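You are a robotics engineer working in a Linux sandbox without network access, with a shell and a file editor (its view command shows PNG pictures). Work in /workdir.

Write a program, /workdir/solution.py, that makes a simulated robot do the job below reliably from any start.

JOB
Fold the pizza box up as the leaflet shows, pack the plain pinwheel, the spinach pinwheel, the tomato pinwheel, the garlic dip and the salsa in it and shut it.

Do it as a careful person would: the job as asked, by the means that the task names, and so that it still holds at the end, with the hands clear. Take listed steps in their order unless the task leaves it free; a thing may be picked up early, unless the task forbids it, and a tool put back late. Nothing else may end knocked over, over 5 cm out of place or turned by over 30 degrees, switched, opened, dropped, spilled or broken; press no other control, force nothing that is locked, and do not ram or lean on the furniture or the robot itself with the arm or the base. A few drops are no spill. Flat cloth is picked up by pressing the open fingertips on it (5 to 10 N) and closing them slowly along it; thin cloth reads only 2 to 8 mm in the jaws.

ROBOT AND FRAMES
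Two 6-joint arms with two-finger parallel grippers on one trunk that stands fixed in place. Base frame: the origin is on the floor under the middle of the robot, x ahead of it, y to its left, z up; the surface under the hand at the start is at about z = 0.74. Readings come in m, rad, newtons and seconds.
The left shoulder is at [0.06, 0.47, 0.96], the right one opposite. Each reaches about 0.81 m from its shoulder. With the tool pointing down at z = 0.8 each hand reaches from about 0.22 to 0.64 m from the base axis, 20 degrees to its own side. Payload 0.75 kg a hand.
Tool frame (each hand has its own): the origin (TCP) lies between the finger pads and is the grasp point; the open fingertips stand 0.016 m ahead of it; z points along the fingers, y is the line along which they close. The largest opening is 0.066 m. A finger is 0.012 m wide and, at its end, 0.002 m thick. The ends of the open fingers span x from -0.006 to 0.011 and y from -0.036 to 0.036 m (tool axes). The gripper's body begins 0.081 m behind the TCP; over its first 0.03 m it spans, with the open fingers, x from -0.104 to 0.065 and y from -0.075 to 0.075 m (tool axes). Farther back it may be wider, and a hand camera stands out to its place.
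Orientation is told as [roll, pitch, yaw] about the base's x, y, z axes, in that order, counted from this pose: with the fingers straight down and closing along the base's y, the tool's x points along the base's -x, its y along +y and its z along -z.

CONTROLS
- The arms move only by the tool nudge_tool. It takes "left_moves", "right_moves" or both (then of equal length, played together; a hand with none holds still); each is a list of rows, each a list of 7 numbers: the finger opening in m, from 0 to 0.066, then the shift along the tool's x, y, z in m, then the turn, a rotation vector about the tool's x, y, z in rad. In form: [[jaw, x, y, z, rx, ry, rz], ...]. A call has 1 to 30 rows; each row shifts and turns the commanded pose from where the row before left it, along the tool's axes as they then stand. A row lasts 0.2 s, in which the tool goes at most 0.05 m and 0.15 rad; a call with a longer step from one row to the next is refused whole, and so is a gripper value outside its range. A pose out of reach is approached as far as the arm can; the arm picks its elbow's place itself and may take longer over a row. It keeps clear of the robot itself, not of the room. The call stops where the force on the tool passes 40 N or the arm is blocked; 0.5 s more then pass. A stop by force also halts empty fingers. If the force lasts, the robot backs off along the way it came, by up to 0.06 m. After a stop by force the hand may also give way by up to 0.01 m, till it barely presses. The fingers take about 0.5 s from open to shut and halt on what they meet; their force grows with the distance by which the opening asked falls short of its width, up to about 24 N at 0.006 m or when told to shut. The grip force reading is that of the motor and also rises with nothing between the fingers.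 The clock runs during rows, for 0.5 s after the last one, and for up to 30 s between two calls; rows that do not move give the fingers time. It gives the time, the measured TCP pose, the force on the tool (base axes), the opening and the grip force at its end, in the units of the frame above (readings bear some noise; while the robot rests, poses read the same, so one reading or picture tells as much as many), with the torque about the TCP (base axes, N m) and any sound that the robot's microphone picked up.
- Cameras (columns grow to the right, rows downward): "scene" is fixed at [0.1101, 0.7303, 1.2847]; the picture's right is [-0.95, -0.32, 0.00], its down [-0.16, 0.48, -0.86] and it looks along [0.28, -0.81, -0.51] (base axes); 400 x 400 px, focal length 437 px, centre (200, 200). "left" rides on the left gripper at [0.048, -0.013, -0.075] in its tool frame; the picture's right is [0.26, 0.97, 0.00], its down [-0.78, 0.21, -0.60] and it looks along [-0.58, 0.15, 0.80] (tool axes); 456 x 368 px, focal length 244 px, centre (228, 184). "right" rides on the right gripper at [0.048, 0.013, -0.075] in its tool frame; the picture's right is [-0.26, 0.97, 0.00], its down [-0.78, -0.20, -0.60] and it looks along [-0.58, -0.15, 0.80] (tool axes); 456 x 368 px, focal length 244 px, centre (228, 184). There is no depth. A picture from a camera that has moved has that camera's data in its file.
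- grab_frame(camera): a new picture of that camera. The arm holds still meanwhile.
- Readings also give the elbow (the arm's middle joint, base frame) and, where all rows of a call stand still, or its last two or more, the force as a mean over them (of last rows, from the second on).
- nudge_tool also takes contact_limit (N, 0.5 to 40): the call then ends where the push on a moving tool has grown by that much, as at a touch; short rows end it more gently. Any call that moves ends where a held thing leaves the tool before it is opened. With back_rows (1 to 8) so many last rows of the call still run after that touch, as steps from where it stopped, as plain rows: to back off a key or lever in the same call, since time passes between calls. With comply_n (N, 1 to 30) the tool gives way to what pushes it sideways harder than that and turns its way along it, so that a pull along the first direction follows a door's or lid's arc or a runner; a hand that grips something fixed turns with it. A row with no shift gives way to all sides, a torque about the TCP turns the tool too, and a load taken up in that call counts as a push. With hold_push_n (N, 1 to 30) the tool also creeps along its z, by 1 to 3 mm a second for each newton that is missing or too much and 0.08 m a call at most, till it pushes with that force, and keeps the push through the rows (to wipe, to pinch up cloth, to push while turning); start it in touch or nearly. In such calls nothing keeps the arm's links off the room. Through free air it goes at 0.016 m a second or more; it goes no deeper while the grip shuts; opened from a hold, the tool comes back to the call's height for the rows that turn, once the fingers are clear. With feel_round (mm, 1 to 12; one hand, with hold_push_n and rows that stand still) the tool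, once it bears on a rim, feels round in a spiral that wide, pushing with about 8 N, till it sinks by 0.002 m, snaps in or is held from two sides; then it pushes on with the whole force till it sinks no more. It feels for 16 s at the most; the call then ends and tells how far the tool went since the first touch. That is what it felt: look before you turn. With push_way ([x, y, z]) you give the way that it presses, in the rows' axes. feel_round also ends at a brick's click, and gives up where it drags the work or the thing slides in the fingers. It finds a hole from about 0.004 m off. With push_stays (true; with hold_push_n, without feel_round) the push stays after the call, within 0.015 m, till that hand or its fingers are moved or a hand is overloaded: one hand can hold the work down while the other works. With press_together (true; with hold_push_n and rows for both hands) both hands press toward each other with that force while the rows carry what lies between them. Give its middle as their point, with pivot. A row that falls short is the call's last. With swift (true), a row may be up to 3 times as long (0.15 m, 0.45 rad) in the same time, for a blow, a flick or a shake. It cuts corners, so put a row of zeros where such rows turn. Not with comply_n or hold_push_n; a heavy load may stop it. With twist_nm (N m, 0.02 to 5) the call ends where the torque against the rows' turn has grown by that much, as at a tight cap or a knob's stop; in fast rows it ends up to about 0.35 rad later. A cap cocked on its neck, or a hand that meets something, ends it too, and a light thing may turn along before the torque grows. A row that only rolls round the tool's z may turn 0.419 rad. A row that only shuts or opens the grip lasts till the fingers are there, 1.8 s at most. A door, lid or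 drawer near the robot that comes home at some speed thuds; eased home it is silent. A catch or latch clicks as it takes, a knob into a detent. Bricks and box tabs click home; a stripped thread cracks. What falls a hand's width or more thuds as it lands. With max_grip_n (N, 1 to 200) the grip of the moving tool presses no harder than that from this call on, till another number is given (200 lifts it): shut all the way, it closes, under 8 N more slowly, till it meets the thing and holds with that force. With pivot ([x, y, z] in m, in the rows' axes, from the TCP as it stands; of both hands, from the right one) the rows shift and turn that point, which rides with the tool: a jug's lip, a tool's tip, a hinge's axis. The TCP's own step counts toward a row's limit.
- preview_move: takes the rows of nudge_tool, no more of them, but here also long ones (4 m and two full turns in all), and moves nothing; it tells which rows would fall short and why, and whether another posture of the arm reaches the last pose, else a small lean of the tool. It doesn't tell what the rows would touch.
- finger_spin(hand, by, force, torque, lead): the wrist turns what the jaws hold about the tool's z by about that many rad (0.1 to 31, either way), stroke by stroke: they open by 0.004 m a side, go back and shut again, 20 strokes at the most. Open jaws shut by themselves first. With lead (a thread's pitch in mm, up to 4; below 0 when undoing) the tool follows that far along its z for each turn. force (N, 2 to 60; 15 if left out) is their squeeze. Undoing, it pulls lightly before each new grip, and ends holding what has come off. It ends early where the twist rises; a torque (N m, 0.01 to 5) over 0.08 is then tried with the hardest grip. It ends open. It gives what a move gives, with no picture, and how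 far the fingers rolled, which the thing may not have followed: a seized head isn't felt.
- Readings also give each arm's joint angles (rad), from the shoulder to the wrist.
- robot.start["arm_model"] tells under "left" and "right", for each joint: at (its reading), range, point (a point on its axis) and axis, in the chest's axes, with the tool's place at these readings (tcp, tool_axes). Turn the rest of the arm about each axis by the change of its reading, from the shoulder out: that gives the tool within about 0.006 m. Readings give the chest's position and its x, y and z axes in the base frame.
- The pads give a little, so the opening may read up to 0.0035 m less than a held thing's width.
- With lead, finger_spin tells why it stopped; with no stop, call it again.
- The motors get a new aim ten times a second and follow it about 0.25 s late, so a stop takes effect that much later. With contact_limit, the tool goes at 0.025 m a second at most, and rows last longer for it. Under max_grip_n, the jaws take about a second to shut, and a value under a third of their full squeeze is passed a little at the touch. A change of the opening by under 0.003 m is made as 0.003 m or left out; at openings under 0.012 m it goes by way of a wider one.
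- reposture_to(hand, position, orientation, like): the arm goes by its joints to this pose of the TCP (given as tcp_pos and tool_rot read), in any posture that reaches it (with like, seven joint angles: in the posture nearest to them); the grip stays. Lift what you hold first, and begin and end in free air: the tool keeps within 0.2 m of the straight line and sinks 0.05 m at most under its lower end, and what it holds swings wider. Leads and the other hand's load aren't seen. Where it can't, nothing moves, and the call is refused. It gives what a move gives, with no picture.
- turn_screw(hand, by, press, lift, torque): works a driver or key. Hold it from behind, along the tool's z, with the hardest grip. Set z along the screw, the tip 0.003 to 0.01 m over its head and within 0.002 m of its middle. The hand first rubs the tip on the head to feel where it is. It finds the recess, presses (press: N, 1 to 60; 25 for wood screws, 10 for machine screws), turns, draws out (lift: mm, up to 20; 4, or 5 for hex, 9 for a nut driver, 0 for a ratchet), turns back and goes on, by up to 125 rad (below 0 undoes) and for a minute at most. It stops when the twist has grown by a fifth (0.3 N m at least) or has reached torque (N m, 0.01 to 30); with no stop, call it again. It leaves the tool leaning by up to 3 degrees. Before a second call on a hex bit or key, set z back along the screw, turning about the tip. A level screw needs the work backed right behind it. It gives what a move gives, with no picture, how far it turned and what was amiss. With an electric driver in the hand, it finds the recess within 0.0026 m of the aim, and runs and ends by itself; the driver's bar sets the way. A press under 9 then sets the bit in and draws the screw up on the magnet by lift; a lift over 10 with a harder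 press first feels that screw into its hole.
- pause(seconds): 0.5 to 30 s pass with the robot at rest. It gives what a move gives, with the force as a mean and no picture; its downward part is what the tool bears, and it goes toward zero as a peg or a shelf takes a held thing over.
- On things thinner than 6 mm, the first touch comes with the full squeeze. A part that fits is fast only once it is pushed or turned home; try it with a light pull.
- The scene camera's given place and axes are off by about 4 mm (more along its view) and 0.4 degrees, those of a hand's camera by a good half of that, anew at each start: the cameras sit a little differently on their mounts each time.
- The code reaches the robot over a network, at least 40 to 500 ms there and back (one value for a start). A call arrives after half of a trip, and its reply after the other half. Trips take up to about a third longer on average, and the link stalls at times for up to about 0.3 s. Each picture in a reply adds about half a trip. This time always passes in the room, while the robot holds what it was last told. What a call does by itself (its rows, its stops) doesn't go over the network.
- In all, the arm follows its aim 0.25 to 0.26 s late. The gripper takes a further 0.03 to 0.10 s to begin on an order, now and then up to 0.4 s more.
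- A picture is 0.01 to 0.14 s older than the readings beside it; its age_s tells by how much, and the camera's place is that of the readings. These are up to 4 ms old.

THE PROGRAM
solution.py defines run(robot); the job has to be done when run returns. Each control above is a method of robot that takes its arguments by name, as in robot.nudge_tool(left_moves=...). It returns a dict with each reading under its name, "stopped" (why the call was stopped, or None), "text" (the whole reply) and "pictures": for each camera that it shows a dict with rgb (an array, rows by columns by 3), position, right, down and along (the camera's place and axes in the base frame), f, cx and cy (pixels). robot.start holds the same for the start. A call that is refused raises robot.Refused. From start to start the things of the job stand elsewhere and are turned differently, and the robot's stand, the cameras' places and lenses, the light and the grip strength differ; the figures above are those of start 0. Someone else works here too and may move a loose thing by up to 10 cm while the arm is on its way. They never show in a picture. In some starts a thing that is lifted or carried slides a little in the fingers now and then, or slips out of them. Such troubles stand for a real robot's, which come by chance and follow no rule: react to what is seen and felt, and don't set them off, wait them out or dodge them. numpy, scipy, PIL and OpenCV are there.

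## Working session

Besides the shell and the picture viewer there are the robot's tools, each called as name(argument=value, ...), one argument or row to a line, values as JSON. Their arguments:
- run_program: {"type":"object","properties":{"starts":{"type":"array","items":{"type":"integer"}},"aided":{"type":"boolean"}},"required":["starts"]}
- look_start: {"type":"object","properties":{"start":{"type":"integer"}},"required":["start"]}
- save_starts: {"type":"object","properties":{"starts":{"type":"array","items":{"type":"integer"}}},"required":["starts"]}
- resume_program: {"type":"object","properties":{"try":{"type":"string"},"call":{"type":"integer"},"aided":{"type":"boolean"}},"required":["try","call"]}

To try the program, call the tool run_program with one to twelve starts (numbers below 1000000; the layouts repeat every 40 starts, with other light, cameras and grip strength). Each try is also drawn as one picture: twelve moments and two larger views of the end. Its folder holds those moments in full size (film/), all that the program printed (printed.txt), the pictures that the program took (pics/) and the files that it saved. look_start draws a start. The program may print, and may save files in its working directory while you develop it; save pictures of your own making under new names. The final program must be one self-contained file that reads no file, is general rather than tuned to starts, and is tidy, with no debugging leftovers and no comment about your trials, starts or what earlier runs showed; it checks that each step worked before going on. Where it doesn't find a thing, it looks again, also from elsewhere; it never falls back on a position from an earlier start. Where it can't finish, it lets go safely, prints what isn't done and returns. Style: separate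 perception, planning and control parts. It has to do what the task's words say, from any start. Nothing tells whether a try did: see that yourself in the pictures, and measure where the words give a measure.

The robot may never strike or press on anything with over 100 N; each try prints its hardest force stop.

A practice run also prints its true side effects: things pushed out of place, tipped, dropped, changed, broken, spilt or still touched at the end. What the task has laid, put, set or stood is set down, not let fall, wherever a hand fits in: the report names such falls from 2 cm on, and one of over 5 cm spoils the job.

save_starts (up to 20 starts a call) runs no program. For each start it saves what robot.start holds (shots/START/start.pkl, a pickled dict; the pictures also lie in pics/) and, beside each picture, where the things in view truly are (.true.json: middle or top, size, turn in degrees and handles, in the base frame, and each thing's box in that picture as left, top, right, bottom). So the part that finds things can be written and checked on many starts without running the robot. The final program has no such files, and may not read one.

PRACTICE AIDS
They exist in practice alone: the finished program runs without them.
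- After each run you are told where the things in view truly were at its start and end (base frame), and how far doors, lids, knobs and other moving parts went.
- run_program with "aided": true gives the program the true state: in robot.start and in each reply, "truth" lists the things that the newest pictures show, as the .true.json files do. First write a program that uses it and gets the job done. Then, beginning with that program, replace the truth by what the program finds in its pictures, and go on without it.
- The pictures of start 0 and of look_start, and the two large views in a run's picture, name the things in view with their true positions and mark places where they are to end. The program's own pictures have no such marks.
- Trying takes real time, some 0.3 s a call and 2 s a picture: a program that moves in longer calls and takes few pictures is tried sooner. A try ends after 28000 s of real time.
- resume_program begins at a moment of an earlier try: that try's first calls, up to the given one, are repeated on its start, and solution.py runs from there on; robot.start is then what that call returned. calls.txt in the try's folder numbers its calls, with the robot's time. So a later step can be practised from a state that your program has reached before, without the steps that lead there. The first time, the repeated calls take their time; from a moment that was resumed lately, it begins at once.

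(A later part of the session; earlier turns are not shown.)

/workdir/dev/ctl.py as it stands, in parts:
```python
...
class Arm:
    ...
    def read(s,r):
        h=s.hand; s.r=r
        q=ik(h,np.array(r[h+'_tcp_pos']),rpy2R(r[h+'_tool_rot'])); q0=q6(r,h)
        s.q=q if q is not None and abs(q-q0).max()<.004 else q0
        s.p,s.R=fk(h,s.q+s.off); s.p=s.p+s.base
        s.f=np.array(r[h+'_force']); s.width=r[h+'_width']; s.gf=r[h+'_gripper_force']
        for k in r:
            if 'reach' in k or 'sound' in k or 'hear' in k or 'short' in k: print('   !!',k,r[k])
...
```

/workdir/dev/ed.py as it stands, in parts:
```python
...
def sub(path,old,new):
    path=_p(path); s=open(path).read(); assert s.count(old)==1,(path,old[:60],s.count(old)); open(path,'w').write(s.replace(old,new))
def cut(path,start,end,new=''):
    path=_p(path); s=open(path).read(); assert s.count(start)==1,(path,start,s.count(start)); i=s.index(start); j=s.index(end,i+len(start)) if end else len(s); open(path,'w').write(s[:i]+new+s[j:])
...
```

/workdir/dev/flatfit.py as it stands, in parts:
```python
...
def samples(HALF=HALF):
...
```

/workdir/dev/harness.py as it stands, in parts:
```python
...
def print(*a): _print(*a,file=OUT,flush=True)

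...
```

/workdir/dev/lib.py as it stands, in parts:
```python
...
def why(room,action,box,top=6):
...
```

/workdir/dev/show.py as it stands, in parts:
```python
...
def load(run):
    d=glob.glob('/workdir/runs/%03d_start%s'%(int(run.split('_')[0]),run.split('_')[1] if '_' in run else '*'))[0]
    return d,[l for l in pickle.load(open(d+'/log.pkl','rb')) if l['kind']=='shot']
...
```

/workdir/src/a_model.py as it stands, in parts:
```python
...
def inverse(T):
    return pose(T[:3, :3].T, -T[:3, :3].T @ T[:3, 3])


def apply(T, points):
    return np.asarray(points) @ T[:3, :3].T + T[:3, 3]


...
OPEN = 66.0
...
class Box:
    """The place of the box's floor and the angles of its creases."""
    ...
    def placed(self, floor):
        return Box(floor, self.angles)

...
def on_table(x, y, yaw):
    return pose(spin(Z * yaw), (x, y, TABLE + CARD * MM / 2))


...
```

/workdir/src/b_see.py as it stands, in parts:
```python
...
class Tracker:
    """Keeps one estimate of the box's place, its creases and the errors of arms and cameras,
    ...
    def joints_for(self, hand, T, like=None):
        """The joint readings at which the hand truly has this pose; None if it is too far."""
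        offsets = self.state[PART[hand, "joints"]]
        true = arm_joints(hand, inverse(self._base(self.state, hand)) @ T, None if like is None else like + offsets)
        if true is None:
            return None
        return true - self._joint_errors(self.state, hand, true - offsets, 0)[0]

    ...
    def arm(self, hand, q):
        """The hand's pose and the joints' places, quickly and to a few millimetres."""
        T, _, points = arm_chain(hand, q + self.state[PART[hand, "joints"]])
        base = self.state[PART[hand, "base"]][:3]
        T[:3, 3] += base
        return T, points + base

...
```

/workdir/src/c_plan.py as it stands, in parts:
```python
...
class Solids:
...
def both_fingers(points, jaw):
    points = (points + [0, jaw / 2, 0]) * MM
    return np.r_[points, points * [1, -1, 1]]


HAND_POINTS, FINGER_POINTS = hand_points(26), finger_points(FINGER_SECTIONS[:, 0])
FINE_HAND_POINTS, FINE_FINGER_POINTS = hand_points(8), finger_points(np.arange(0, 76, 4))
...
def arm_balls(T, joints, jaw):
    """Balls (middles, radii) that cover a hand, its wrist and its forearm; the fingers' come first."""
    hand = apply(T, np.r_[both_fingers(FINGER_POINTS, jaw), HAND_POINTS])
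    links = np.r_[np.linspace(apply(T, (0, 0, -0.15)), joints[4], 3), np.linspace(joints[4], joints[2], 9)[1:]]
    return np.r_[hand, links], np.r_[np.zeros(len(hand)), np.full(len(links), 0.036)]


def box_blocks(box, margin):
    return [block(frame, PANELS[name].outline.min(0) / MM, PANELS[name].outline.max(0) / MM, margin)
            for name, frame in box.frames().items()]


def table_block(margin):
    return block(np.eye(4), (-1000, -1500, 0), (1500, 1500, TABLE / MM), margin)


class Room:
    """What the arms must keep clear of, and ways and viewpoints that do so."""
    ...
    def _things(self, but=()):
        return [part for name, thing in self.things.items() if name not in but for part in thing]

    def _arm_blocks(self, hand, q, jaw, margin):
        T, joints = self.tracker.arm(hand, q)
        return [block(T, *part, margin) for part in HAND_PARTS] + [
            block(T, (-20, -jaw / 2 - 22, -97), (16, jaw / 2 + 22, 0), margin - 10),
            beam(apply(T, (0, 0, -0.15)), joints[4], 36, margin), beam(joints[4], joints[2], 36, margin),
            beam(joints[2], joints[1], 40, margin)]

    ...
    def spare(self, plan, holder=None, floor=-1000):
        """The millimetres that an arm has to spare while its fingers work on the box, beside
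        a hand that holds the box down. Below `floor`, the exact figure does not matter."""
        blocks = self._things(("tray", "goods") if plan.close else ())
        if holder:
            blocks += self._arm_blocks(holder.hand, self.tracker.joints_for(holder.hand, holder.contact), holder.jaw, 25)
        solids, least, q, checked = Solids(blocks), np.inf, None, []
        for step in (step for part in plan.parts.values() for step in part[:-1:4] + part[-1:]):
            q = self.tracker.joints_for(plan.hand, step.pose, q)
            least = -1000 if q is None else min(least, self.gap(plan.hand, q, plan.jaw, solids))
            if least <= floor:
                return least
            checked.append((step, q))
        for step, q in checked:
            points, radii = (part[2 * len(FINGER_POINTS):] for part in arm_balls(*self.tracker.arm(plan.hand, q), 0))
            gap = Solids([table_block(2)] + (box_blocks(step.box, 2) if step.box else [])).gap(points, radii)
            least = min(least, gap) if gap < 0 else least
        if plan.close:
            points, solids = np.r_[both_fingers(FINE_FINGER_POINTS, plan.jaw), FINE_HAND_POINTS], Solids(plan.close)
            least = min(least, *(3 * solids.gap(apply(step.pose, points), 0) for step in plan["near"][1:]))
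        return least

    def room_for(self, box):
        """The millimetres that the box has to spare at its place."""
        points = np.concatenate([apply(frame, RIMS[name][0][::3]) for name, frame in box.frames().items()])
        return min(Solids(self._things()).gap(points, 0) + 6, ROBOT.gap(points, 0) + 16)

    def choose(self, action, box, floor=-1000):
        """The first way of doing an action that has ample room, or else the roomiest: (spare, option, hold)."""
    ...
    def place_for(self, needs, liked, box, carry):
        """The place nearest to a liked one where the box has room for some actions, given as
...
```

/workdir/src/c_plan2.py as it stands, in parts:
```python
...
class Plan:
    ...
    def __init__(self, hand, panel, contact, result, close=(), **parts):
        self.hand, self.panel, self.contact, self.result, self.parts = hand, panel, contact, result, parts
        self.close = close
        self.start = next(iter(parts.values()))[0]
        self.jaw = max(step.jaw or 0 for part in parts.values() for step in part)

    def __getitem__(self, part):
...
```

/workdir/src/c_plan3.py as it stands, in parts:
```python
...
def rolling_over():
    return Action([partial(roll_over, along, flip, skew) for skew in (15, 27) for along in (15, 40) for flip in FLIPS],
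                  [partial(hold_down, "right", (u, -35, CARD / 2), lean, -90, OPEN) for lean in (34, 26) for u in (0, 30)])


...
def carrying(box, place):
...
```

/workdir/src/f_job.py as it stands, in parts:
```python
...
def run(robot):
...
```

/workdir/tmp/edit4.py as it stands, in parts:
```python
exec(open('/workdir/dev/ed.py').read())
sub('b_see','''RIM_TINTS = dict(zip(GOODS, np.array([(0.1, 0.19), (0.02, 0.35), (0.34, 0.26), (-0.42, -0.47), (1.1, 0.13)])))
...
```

View /workdir/tmp/m.png

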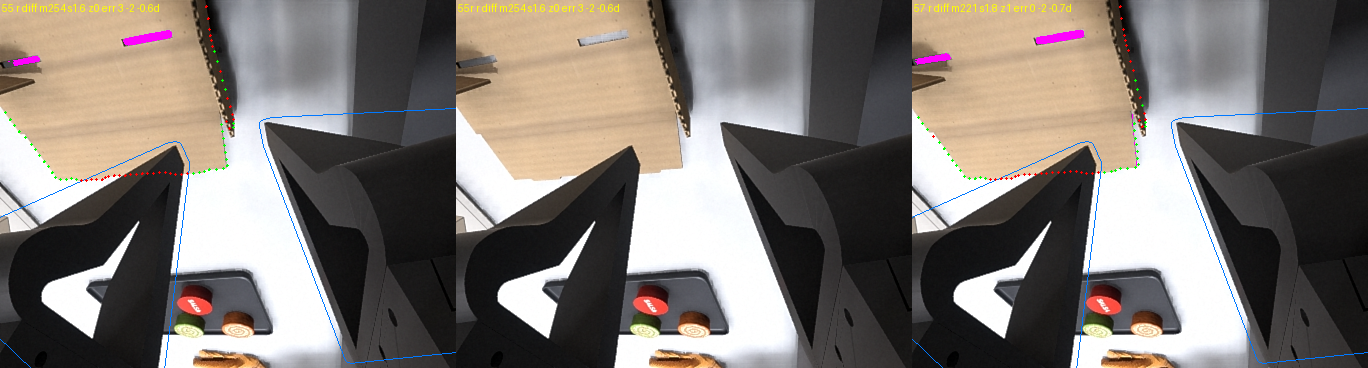

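```bash
cd /workdir && echo 13; sed -n '/DONE s/,/^255/p' runs/063_start13/out.txt | cut -c1-170 | tail -n 22; echo; echo 1; sed -n '/DONE b/,$p' runs/063_start1/out.txt | cut -c1-200 | head -50
```

```text
13
83 == handling[(near back ear, 40, -4, 1, -12, 47), slide]  spare 14 t=188 [462 -224 23.7d] NS=31 NBE=22
91 == squeeze_up[near side, 1, 0]  spare 14 t=204 [393 -235 1.0d] NS=30 NBE=24
100 == handling[(near side, 33, 0, 1, 0, 84), bend]  spare 14 t=228 [391 -235 0.2d] NS=58 NBE=23
111 == edge_lift[far back ear, 1, 0]  spare 14 t=270 [393 -233 -0.3d] NS=84 NFE=-4 NBE=-3
122 == edge_lift[far back ear, 1, 0]  spare 14 t=291 [393 -221 -1.3d] FBE=13 NS=84 NFE=-4 NBE=-3
131 == handling[(far back ear, 40, 4, 1, 12, 47), bend]  spare 14 t=310 [396 -208 -2.7d] FBE=25 NS=84 NFE=-4 NBE=-3
142 == edge_lift[far side, 1, 0]  spare 14 t=345 [397 -208 -3.1d] FS=22 FBE=25 NS=84 NFE=-4 NBE=-3
151 == squeeze_up[far side, 1, 0]  spare 14 t=368 [387 -207 -3.2d] FS=28 FBE=25 NS=84 NFE=-4 NBE=-3
   STOP 155 stopped in row 11 (right hand): the held thing left the tool; the commanded pose is now the measured one
162 == handling[(far side, 33, 0, 1, 0, 84), bend]  spare 14 t=395 [385 -206 -3.6d] FS=61 FBE=19 NS=84 NFE=-4 NBE=-3
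173 DONE a t=430 [390 -206 -3.0d] FS=85 FFE=-8 FBE=-3 NS=83 NFE=-4 NBE=-3 
174 == handling[(far side, 27, 0, 1, 0, 84), slide]  spare 14 t=432 [390 -206 -3.0d] FS=85 FFE=-8 FBE=-3 NS=83 NFE=-4 NBE=-3
182 == handling[(far front ear, 36, -4, -1, -102, None), bend]  spare 13 t=448 [378 -223 -0.7d] FS=85 FFE=-8 FBE=-3 NS=83 NFE=-4 NBE=-3
196 == handling[(far front ear, 36, -4, -1, -90, None), bend]  spare 14 t=497 [403 -243 13.2d] FS=83 FFE=71 FBE=-3 NS=83 NFE=-4 NBE=-3
207 == handling[(near front ear, 36, 4, -1, 102, None), bend]  spare 14 t=537 [405 -242 13.6d] FS=81 FFE=84 FBE=-3 NS=83 NFE=-4 NBE=-3
225 DONE b t=595 [396 -245 11.3d] FS=81 FFE=84 FBE=-3 NS=83 NFE=83 NBE=-3 
226 == handling[(near side, 30, 65, 1, 35, None), tip] hold_down[left, (0, 135, 1.3), 30, 100, 14] spare 14 t=596 [396 -245 11.3d] FS=81 FFE=84 FBE=-3 NS=83 NFE=83 NBE=-3
247 == None  spare -1000 t=687 [396 -244 11.0d] FW=27 FS=81 FFE=84 FBE=-3 NS=81 NFE=83 NBE=-3
roll the front wall over: there is no room for the hands; trying again
249   #62 r diff m279 s1.6 z1 err -1 6 0.4d NFE=83+3~2
250   #63 r diff* m288 s1.8 z1 err -1 6 0.4d NFE=83+4~2
255 == None  spare -1000 t=738 [396 -244 10.9d] FW=27 FS=81 FFE=84 FBE=-3 NS=81 NFE=83 NBE=-3

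1
202 DONE b t=527 [356 -238 -7.8d] FS=82 FFE=78 FBE=-2 NS=82 NFE=80 NBE=-3 
203 == handling[(far side, 27, 0, 1, 0, 84), slide]  spare 14 t=528 [356 -238 -7.8d] FS=82 FFE=78 FBE=-2 NS=82 NFE=80 NBE=-3
211 == handling[(far side, 30, -65, 1, -45, None), tip] hold_down[left, (0, 135, 1.3), 30, 100, 14] spare 14 t=567 [350 -184 -19.7d] FS=85 FFE=78 FBE=-2 NS=82 NFE=80 NBE=-3
229 == roll_over[15, -1, 27] hold_down[(30, -35, 1.3), 34, -90, 66.0] spare 9 t=622 [347 -186 -19.6d z5 r-2 p-0] FW=23 BW=-6 FS=84 FFE=81 FBE=-2 NS=82 NFE=80 NBE=-3
roll the front wall over: the inner wall does not go home; trying again
274   #63 r diff m82 s6.2 z1 err 8 24 0.6d FW=63-13~2 WT=3+52~3 IW=2+43~3 FS=79+8~2 FFE=85+5~5 NS=80+4~3 NFE=83+8~7 NWi=-16+17~0
281   #67 r diff m177 s2.8 z1 err 7 32 -1.1d FW=63-8~5 WT=3+29~10 IW=2+16~10 FS=79+7~2 FFE=85+5~9 NS=80+6~2 NFE=83+9~10 NWi=-16+17~0
282 == roll_over[40, -1, 27] hold_down[(30, -35, 1.3), 34, -90, 66.0] spare 14 t=712 [339 -210 -20.1d] FW=63 WT=3 IW=2 FS=79 FFE=85 FBE=-2 NS=80 NFE=83 NBE=-3 NWi=-16
286   #69 r diff m145 s2.3 z5 err 21 31 2.1d FW=52+5~4 WT=2+31~10 IW=2+21~10 FS=79+7~2 FFE=85+5~9 NS=80+5~2 NFE=83+8~10 NWi=-16+17~0
287   #70 r diff* m205 s2.7 z1 err 27 41 1.4d FW=52+4~4 WT=2+35~10 IW=2+24~10 FS=79+9~2 FFE=85+5~9 NS=80+5~2 NFE=83+9~10 NWi=-16+17~0
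297   #74 l uncl m63 s0.0 z0 err 5 1 0.1d FW=52-7~2 WT=2+13~11 IW=1+7~11 FFE=85+3~6 NS=80-3~1 NFE=83+6~4 NWi=-14+14~0
   STOP 323 stopped in row 1 (left hand): the held thing left the tool; the commanded pose is now the measured one
   STOP 327 stopped in row 2 (right hand): the force on the tool passed its limit at 40 N (the readings are from after the stop); th
roll the front wall over: the left hand was stopped; trying again
340 == hold_down[(0, 98, 52), 0, -90, 66.0]  spare 14 t=811 [336 -216 -20.2d] FW=90 WT=76 IW=103 FS=89 FFE=90 FBE=-2 NS=89 NFE=90 NBE=-3 NWi=-14
   !! 347 heard click, click
350 DONE c t=838 [336 -216 -20.4d] FW=89 WT=91 IW=89 FS=89 FFE=90 FBE=-2 NS=89 NFE=90 NBE=-3 NWi=-14 
351 == handling[(front wall, 27, 0, 1, 0, None), slide]  spare 14 t=839 [336 -216 -20.4d] FBE=-2 NBE=-3 NWi=-14
359 == handling[(far back ear, 36, 4, 1, 102, None), bend] hold_down[left, (-30, 38, 1.3), 32, 90, 66.0] spare 14 t=860 [371 -100 -0.4d z5 r-1 p2] BW=-2 FBE=-2 NBE=-3 NWi=-14
364   #83 l diff m239 s3.7 z2 err 10 -5 -1.7d WT=89-3~1 IW=90+4~1 BW=-2+3~0 NWi=-14+14~0
turn the far back ear in: the box is not where it was; trying again
366 == handling[(far back ear, 36, 4, 1, 102, None), bend] hold_down[left, (-30, 38, 1.3), 32, 90, 66.0] spare 14 t=883 [371 -100 -0.4d z6 r-1 p2] BW=-2 FBE=-2 NBE=-3 NWi=-14
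369   #85 l diff m231 s3.7 z2 err 10 -6 -1.8d WT=89-3~1 IW=90+4~1 BW=-2+3~0 NWi=-14+14~0
turn the far back ear in: the box is not where it was; trying again
371 == handling[(far back ear, 36, 4, 1, 102, None), bend] hold_down[left, (-30, 38, 1.3), 32, 90, 66.0] spare 14 t=894 [371 -100 -0.4d z5 r-1 p2] BW=-2 FBE=-2 NBE=-3 NWi=-14
374   #87 l diff m229 s3.7 z1 err 10 -6 -1.5d WT=89-3~1 IW=90+4~1 NWi=-14+14~0
turn the far back ear in: the box is not where it was; trying again
376 == handling[(far back ear, 36, 4, 1, 102, None), bend] hold_down[left, (-30, 38, 1.3), 32, 90, 66.0] spare 14 t=904 [371 -100 -0.3d z5 r-1 p2] BW=-2 FBE=-2 NBE=-3 NWi=-14
379   #89 l diff m239 s3.7 z1 err 9 -5 -1.5d WT=89-3~1 IW=90+4~1 NWi=-14+14~0
turn the far back ear in: the box is not where it was; trying again
381 == handling[(far back ear, 36, 4, 1, 102, None), bend] hold_down[left, (-30, 38, 1.3), 32, 90, 66.0] spare 14 t=915 [371 -100 -0.3d z5 r-1 p2] BW=-2 FBE=-2 NBE=-3 NWi=-14
384   #91 l diff m221 s3.6 z1 err 9 -8 -1.6d WT=89-3~1 IW=90+4~1 NWi=-14+14~0
turn the far back ear in: the box is not where it was; trying again
386 == handling[(far back ear, 36, 4, 1, 102, None), bend] hold_down[left, (-30, 38, 1.3), 32, 90, 66.0] spare 14 t=926 [372 -100 -0.3d z5 r-1 p2] BW=-2 FBE=-2 NBE=-3 NWi=-14
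389   #93 l diff m246 s3.6 z1 err 9 -3 -1.4d WT=89-3~1 IW=90+4~1 NWi=-14+14~0
turn the far back ear in: the box is not where it was; trying again
391 == handling[(far back ear, 36, 4, 1, 102, None), bend] hold_down[left, (-30, 38, 1.3), 32, 90, 66.0] spare 14 t=937 [371 -100 -0.4d z5 r-1 p2] BW=-2 FBE=-2 NBE=-3 NWi=-14
394   #95 l diff m241 s3.5 z1 err 10 -5 -1.2d WT=89-3~1 IW=90+4~1 NWi=-14+14~0
turn the far back ear in: the box is not where it was; trying again
TROUBLE Trouble('could not turn the far back ear in')
```

```bash
cd /workdir && python3 - <<'E'
import pickle
L=pickle.load(open('runs/063_start1/log.pkl','rb'))
S=[l for l in L if l['kind']=='shot']
for i,l in enumerate(S):
    if 50<=i<=64 or 'x' not in l: print(i,l.get('n'),l['cam'],l['tag'][:80])
E
ls runs/063_start1 runs/063_start1/film; python3 - <<'E'
from PIL import Image
import glob
fs=sorted(glob.glob('/workdir/runs/063_start1/film/*'))
ims=[Image.open(f) for f in fs]; print([i.size for i in ims][:2])
E
```

```text
20 None scene 
44 None scene 
50 197 right r fits m444 s0.1 z8 err 4 1 0.0d 
51 199 right r fits m624 s0.1 z1 err 3 1 0.0d 
52 201 right r fits m292 s0.2 z1 err 3 1 0.0d 
53 None scene 
54 205 right r fits m290 s0.0 z1 err 3 1 0.0d FS=82-3~1
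55 211 right r fits m433 s0.3 z1 err 4 1 0.3d 
56 216 left l fits m228 s0.9 z1 err 4 1 0.2d NS=82-3~1
57 219 right r fits m208 s0.0 z0 err 4 1 0.2d NS=82-3~1
58 229 right r fits m330 s0.0 z3 err 3 2 -0.2d FW=23-3~1 BW=-6+6~0
59 233 right r fits m292 s0.0 z2 err 9 -4 2.2d BW=-6+6~0
60 235 right r fits m360 s0.4 z15 err 4 -1 0.9d BW=-6+6~0 FS=84-5~1 FFE=81+6~6 NWi=-16+17~0
61 237 right r fits m228 s0.2 z0 err 5 -1 0.9d BW=-6+6~0 FS=84-5~1 FFE=81+7~5 NWi=-16+17~0
62 241 left l fits m160 s0.1 z0 err 5 -1 1.0d BW=3-3~0 FS=84-5~1 FFE=81+6~5 NWi=-16+17~0
63 274 right r diff m82 s6.2 z1 err 8 24 0.6d FW=63-13~2 WT=3+52~3 IW=2+43~3 FS=79+8~2 FFE=85
64 275 right r fits* m279 s1.2 z6 err 14 48 -4.7d FW=63-13~5 WT=3+32~9 IW=2+22~9 FS=79+11~1 F
80 None scene 
runs/063_start1:
calls.txt
cp_a.pkl
cp_b.pkl
cp_c.pkl
cp_s.pkl
film
film.png
log.pkl
out.txt
pics
printed.txt
solution.py

runs/063_start1/film:
00_0s.png
01_37s.png
02_78s.png
03_118s.png
04_174s.png
05_247s.png
06_320s.png
07_444s.png
08_587s.png
09_730s.png
10_838s.png
11_949s.png
[(640, 400), (640, 400)]
```

```bash
cd /workdir && python3 dev/show.py 63_1 3 1 53r 58r 59r 60r 64r 80r
```

```text
(no output)
```

View /workdir/tmp/m.png

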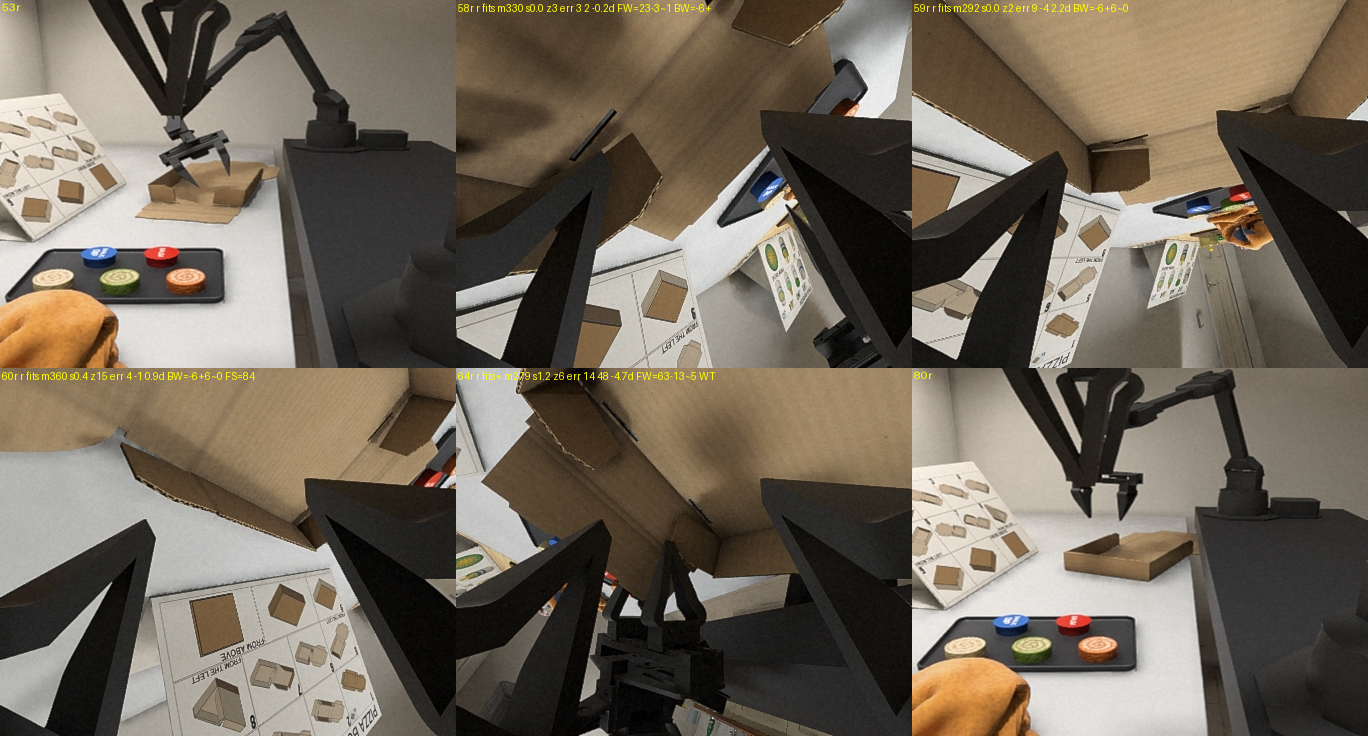

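View /workdir/runs/063_start1/film/11_949s.png

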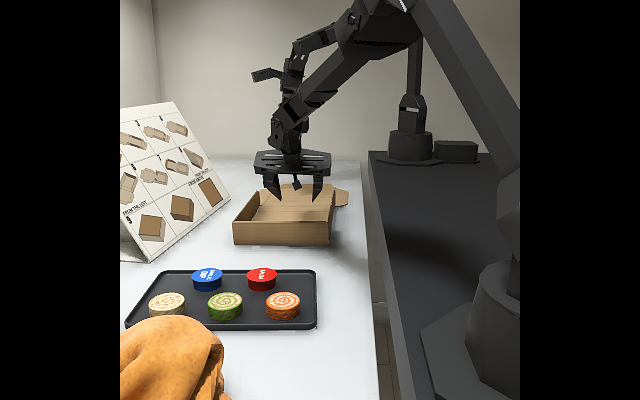

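```bash
cd /workdir && cat tmp/t2.py | head -30; cat >> dev/lib.py <<'E'
def unplain(o):
    if isinstance(o,tuple) and len(o)==3 and isinstance(o[0],str) and o[0]=='Box': return Box(*o[1:])
    if isinstance(o,dict): return {k:unplain(v) for k,v in o.items()}
    return o
def state_of(run,cp,n=None):
    d=glob.glob('/workdir/runs/%03d_start%s'%(int(run.split('_')[0]),run.split('_')[1]))[0]
    st=unplain(pickle.load(open(f'{d}/cp_{cp}.pkl','rb'))); tr=Tracker.__new__(Tracker); tr.__dict__.update(st['tracker']); tr.free_views={}
    if n:
        l=[l for l in pickle.load(open(d+'/log.pkl','rb')) if 'x' in l and l['n']>=n][0]; tr.state,tr.covariance=l['x'].copy(),l['P'].copy(); tr.rival=l['rival']
    class A: pass
    arms={}
    for h,a in st['arms'].items(): arms[h]=A(); arms[h].__dict__.update(a)
    room=Room(tr,arms); room.things=st['things']; return tr,room,st
def place(T): return '[%.0f %.0f %.0f]'%(*T[:2,3]*1e3,np.degrees(np.arctan2(T[1,0],T[0,0])))
E
cat > tmp/u1.py <<'E'
exec(open('/workdir/dev/lib.py').read())
tr,room,st=state_of('63_13','b',255)
B=tr.box; print(place(B.floor),{k:round(v) for k,v in B.angles.items() if abs(v)>3})
print('tray',place(st['W']['tray']),'leaflet',place(inverse(room.things['leaflet'][0][0])))
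why(room,rolling_over(),B)
t=time.time(); sp,pl=room.place_for([(rolling_over(),{})],(0.38,-0.15,0),B,partial(carrying,B)); print(sp,pl is not None and place(pl),time.time()-t)
for p in [(0.38,-0.15,0),(0.38,-0.18,0),(0.38,-0.21,0),(0.36,-0.21,0),(0.38,-0.21,-10)]:
    T=on_table(p[0],p[1],np.radians(p[2])); print(p,room.room_for(B.placed(T)),room.choose(rolling_over(),B.placed(T))[0],room.choose(carrying(B,T),B)[0])
E
python3 tmp/u1.py
```

```text
exec(open('/workdir/dev/lib.py').read())
def offline(s):
    st=startof(s); tr=Tracker(st); L=pickle.load(open('/workdir/tmp/leaf.pkl','rb'))[s]; t=L[1]; b=t['pizza box']
    tr.state[:3]=*b['centre'][:2],np.radians((b['yaw']+360)%360-180)
    room=Room(tr,{}); del room.things['unseen']
    room.things['leaflet']=[block(on_table(*L[0])@LEAFLET_LEAN,-LEAFLET/2*[0,1,0],LEAFLET*[0,.5,1]+[150,0,0],14)]
    y=t['black serving tray']; 
    if y['size'][0]>.1: room.things['tray']=[block(on_table(*y['centre'][:2],np.radians(y['yaw'])),-np.r_[y['size'][:2],0]*500,np.r_[y['size'][:2],0]*500+[0,0,25],8)]
    return tr,room
def pl(T): return '(%.0f %.0f %.0f)'%(*T[:2,3]*1e3,np.degrees(np.arctan2(T[1,0],T[0,0]))) if T is not None else 'None'
if __name__=='__main__':
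  for s in range(20):
    tr,room=offline(s); B=tr.box; t=time.time()
    o=[room.choose(lifting(n),B)[0] for n in ('far back ear','near back ear','far front ear','near front ear')]
    line='%2d %s room %.0f ears %s'%(s,pl(B.floor),room.room_for(B),np.round(o))
    first='far' if o[0]>=min(o[1],4) else 'near'
    B=B.bent({first+' back ear':20})
    for side in (first,'near' if first=='far' else 'far'):
        n=side+' side'; e=side+' back ear'
        needs=[(squeezing(n),{n:32}),(tilting(side),{e:20}),(lifting(n),{n:20}),(overbending(n),{n:62})]+([] if side==first else [(lifting(e),{})])
        sp,P=room.place_for(needs,(.35 if side=='far' else .39,-.2,0),B,partial(carrying,B))
        line+=' | %s %.0f %s'%(side,sp,pl(P))
        if P is None: break
        B=B.placed(P).bent({n:86,e:20})
    print(line,'%.1fs'%(time.time()-t),flush=True)
[395 -242 11] {'front wall': 27, 'far side': 78, 'far front ear': 85, 'near side': 80, 'near front ear': 82}
tray [394 95 -7] leaflet [828 -103 15]
    HOLD ['right', (0, -35, 1.3), 34, -90, 66.0] 
    [15, 1, 15] q5=-334@p1 straight=-20@n1 tray=-9@n1 reach=-2@p3 FAR=-999@p4
    [15, -1, 15] straight=-20@n1 tray=-8@n1 q1=-13@p3 reach=-2@p3 FAR=-999@p4
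    [40, 1, 15] robot=10@n0 q5=-346@p1 straight=-28@n2 tray=-4@n0 reach=3@p3 FAR=-999@p4
    [40, -1, 15] straight=-28@n2 tray=-4@n0 q1=0@p3 reach=3@p3 FAR=-999@p4
    [15, 1, 27] q5=-388@w2 straight=-36@n2 tray=-11@n0 reach=1@p3 FAR=-999@p4
-8.961193782387282 [380 -150 0] 35.642921447753906
(0.38, -0.15, 0) -1.5905361567268832 -8.961193782387282 14
(0.38, -0.18, 0) 11.791708698970233 -9.233752938296352 14
(0.38, -0.21, 0) 27.116529174174634 -1000 14
(0.36, -0.21, 0) 29.00084186012019 -1000 14
(0.38, -0.21, -10) 30.820105105408906 -1000 14
```

```bash
cd /workdir; cat dev/moves.py; cat dev/ed.py; python3 dev/moves.py 63_1 241 274 2>&1 | cut -c1-150 | head -40
```

```text
# moves.py run n0 n1 : moves and looks between two calls
import sys,glob,pickle,numpy as np
np.set_printoptions(precision=0,suppress=True,linewidth=170)
run=sys.argv[1]; d=glob.glob('/workdir/runs/%03d_start%s'%(int(run.split('_')[0]),run.split('_')[1] if '_' in run else '*'))[0]
k=-1
for l in pickle.load(open(d+'/log.pkl','rb')):
    k+=l['kind']=='shot'
    if int(sys.argv[2])<=l.get('n',-1)<=int(sys.argv[3]):
        if l['kind']=='shot': print(l['n'],'#%d'%k,l['tag'])
        else: print(l['n'],l['hand'][0],'rows',l['rows'],'err',l['err'],'f',np.array(l['f']),'q',np.degrees(l['q']))
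def _p(path): return '/workdir/'+(path if '/' in path else f'src/{path}.py')
def sub(path,old,new):
    path=_p(path); s=open(path).read(); assert s.count(old)==1,(path,old[:60],s.count(old)); open(path,'w').write(s.replace(old,new))
def cut(path,start,end,new=''):
    path=_p(path); s=open(path).read(); assert s.count(start)==1,(path,start,s.count(start)); i=s.index(start); j=s.index(end,i+len(start)) if end else len(s); open(path,'w').write(s[:i]+new+s[j:])
def add(path,new): open(_p(path),'a').write(new)
241 #62 l fits m160 s0.1 z0 err 5 -1 1.0d BW=3-3~0 FS=84-5~1 FFE=81+6~5 NWi=-16+17~0
242 l rows 14 err [-18. -12.   3.] f [-3. 11.  4.] q [57. 44. 75. 38. 32. 13.]
243 l rows 1 err [-18. -13.   3.] f [-3. 10.  4.] q [58. 45. 74. 35. 30. 15.]
244 l rows 1 err [-15.  -7.   0.] f [-7. 11.  7.] q [59. 45. 74. 30. 29. 18.]
245 l rows 1 err [-5. -0. -3.] f [-2.  6.  2.] q [59. 46. 74. 25. 28. 23.]
246 l rows 1 err [  8.  12. -11.] f [-5. 10.  2.] q [59. 48. 73. 14. 28. 32.]
247 l rows 1 err [ -5.   7. -16.] f [-4.  9.  1.] q [61. 48. 72.  9. 28. 37.]
248 l rows 1 err [ -3.   8. -15.] f [-5. 11.  2.] q [61. 49. 72.  3. 29. 42.]
249 l rows 1 err [ -2.   8. -11.] f [-5. 11.  1.] q [62. 49. 71. -3. 30. 47.]
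250 l rows 1 err [-1.  7. -9.] f [-3.  8.  2.] q [63. 49. 70. -9. 32. 52.]
251 l rows 1 err [ 2.  8. -8.] f [-4. 12.  3.] q [ 64.  50.  69. -13.  34.  55.]
252 l rows 1 err [ 5.  7. -5.] f [-5. 12.  2.] q [ 64.  51.  67. -16.  36.  58.]
253 l rows 1 err [ 5.  7. -4.] f [-3.  9.  2.] q [ 64.  51.  67. -17.  36.  58.]
254 l rows 1 err [  5.  21. -17.] f [-5. 13.  9.] q [ 64.  52.  66. -18.  39.  60.]
255 l rows 1 err [ 3.  8. -3.] f [-6. 17.  9.] q [ 66.  53.  62. -21.  41.  62.]
256 l rows 1 err [1. 0. 4.] f [-8. 19. 12.] q [ 67.  55.  58. -23.  44.  62.]
257 l rows 2 err [ 1. -6. 10.] f [-10.  25.  15.] q [ 69.  60.  48. -26.  54.  61.]
258 l rows 1 err [ 1. -4. 18.] f [-7. 17. 22.] q [ 70.  63.  42. -27.  60.  60.]
259 l rows 1 err [ 0. -5. 25.] f [-8. 12. 26.] q [ 70.  64.  41. -27.  60.  60.]
260 l rows 1 err [ 1. -6. 29.] f [-8. 15. 29.] q [ 70.  64.  41. -26.  60.  61.]
261 l rows 1 err [ 2. -6. 30.] f [-3. -2. 16.] q [ 69.  62.  44. -27.  58.  62.]
262 l rows 1 err [ 2. -7. 30.] f [-3.  0. 15.] q [ 69.  62.  44. -27.  58.  62.]
263 l rows 1 err [ 2. -6. 30.] f [-3. -2. 16.] q [ 69.  62.  45. -28.  57.  62.]
264 l rows 1 err [ 3. -6. 30.] f [-2. -1. 15.] q [ 69.  61.  46. -28.  56.  62.]
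265 l rows 1 err [ 3. -8. 30.] f [-2. -2. 14.] q [ 69.  61.  46. -28.  56.  62.]
266 l rows 1 err [ 3. -9. 30.] f [-0. -5. 15.] q [ 69.  61.  47. -27.  55.  62.]
267 l rows 1 err [  3. -10.  30.] f [ 1. -5. 14.] q [ 69.  60.  48. -28.  55.  62.]
268 l rows 1 err [  2. -10.  30.] f [ 2. -6. 13.] q [ 69.  60.  49. -28.  54.  62.]
269 l rows 1 err [  3. -10.  30.] f [-0. -2. 14.] q [ 69.  60.  49. -28.  54.  62.]
270 l rows 1 err [ 4. -9. 30.] f [-4.  9. 10.] q [ 69.  60.  49. -28.  54.  62.]
271 l rows 3 err [3. 1. 1.] f [  6. -13.  -5.] q [ 70.  54.  57. -29.  55.  64.]
272 r rows 10 err [0. 2. 0.] f [ 4.  4. -5.] q [  22.    8.  135.   62.   29. -105.]
273 r rows 7 err [1. 3. 2.] f [-1. -2. -3.] q [  31.    8.  129.   46.   28. -145.]
274 #63 r diff m82 s6.2 z1 err 8 24 0.6d FW=63-13~2 WT=3+52~3 IW=2+43~3 FS=79+8~2 FFE=85+5~5 NS=80+4~3 NFE=83+8~7 NWi=-16+17~0
```

```bash
cd /workdir && cp -r src tmp/src_v7
python3 - <<'E'
exec(open('/workdir/dev/ed.py').read())
# plans: samples with the jaw of each step
sub('c_plan2','''        self.close = close
        self.start = next(iter(parts.values()))[0]
        self.jaw = max(step.jaw or 0 for part in parts.values() for step in part)
''','''        self.close, self.samples, jaw = close, [], OPEN
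        for part in parts.values():
            for k, step in enumerate(part):
                jaw = jaw if step.jaw is None else step.jaw
                if k % 4 == 0 or k == len(part) - 1:
                    self.samples.append(step._replace(jaw=jaw))
        self.start = self.samples[0]
''')
cut('c_plan','''        blocks = self._things(("tray", "goods") if plan.close else ())''','''    def room_for(self, box):''','''        blocks = self._things(("tray", "goods") if plan.close else ())
        if holder:
            blocks += self._arm_blocks(holder.hand, self.tracker.joints_for(holder.hand, holder.contact), holder.start.jaw, 25)
        solids, least, postures = Solids(blocks), np.inf, [None]
        for step in plan.samples:
            postures.append(self.tracker.joints_for(plan.hand, step.pose, postures[-1]))
            least = -1000 if postures[-1] is None else min(least, self.gap(plan.hand, postures[-1], step.jaw, solids))
            if least <= floor:
                return least
        for step, q in zip(plan.samples, postures[1:]):
            points, radii = (part[2 * len(FINGER_POINTS):] for part in arm_balls(*self.tracker.arm(plan.hand, q), 0))
            gap = Solids([table_block(2)] + (box_blocks(step.box, 2) if step.box else [])).gap(points, radii)
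            least = min(least, gap) if gap < 0 else least
        if plan.close:
            points, solids = np.r_[both_fingers(FINE_FINGER_POINTS, OPEN if plan.start.jaw else 58), FINE_HAND_POINTS], Solids(plan.close)
            least = min(least, *(3 * solids.gap(apply(step.pose, points), 0) for step in plan["near"][1:]))
        return least

''')
E
grep -n "\.jaw" src/c_plan*.py src/f_job.py src/e_work.py dev/lib.py
```

```text
src/c_plan.py:143:                      + self._arm_blocks(other.hand, other.q, other.jaw, 30))
src/c_plan.py:157:            blocks += self._arm_blocks(holder.hand, self.tracker.joints_for(holder.hand, holder.contact), holder.start.jaw, 25)
src/c_plan.py:161:            least = -1000 if postures[-1] is None else min(least, self.gap(plan.hand, postures[-1], step.jaw, solids))
src/c_plan.py:169:            points, solids = np.r_[both_fingers(FINE_FINGER_POINTS, OPEN if plan.start.jaw else 58), FINE_HAND_POINTS], Solids(plan.close)
src/c_plan2.py:16:                jaw = jaw if step.jaw is None else step.jaw
src/f_job.py:26:            self.go(arm, plan.start.pose, plan.start.jaw)
dev/lib.py:31:                T,_,J=arm_chain(plan.hand,q); P,R=arm_balls(T,J,plan.jaw); n=2*len(FINGER_POINTS)
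dev/lib.py:36:                if H and o is not hold and room.tracker.joints_for(H.hand,H.contact) is not None: put('other',Solids(room._arm_blocks(H.hand,room.tracker.joints_for(H.hand,H.contact),H.jaw,25)).gap(P,R),tag)
```

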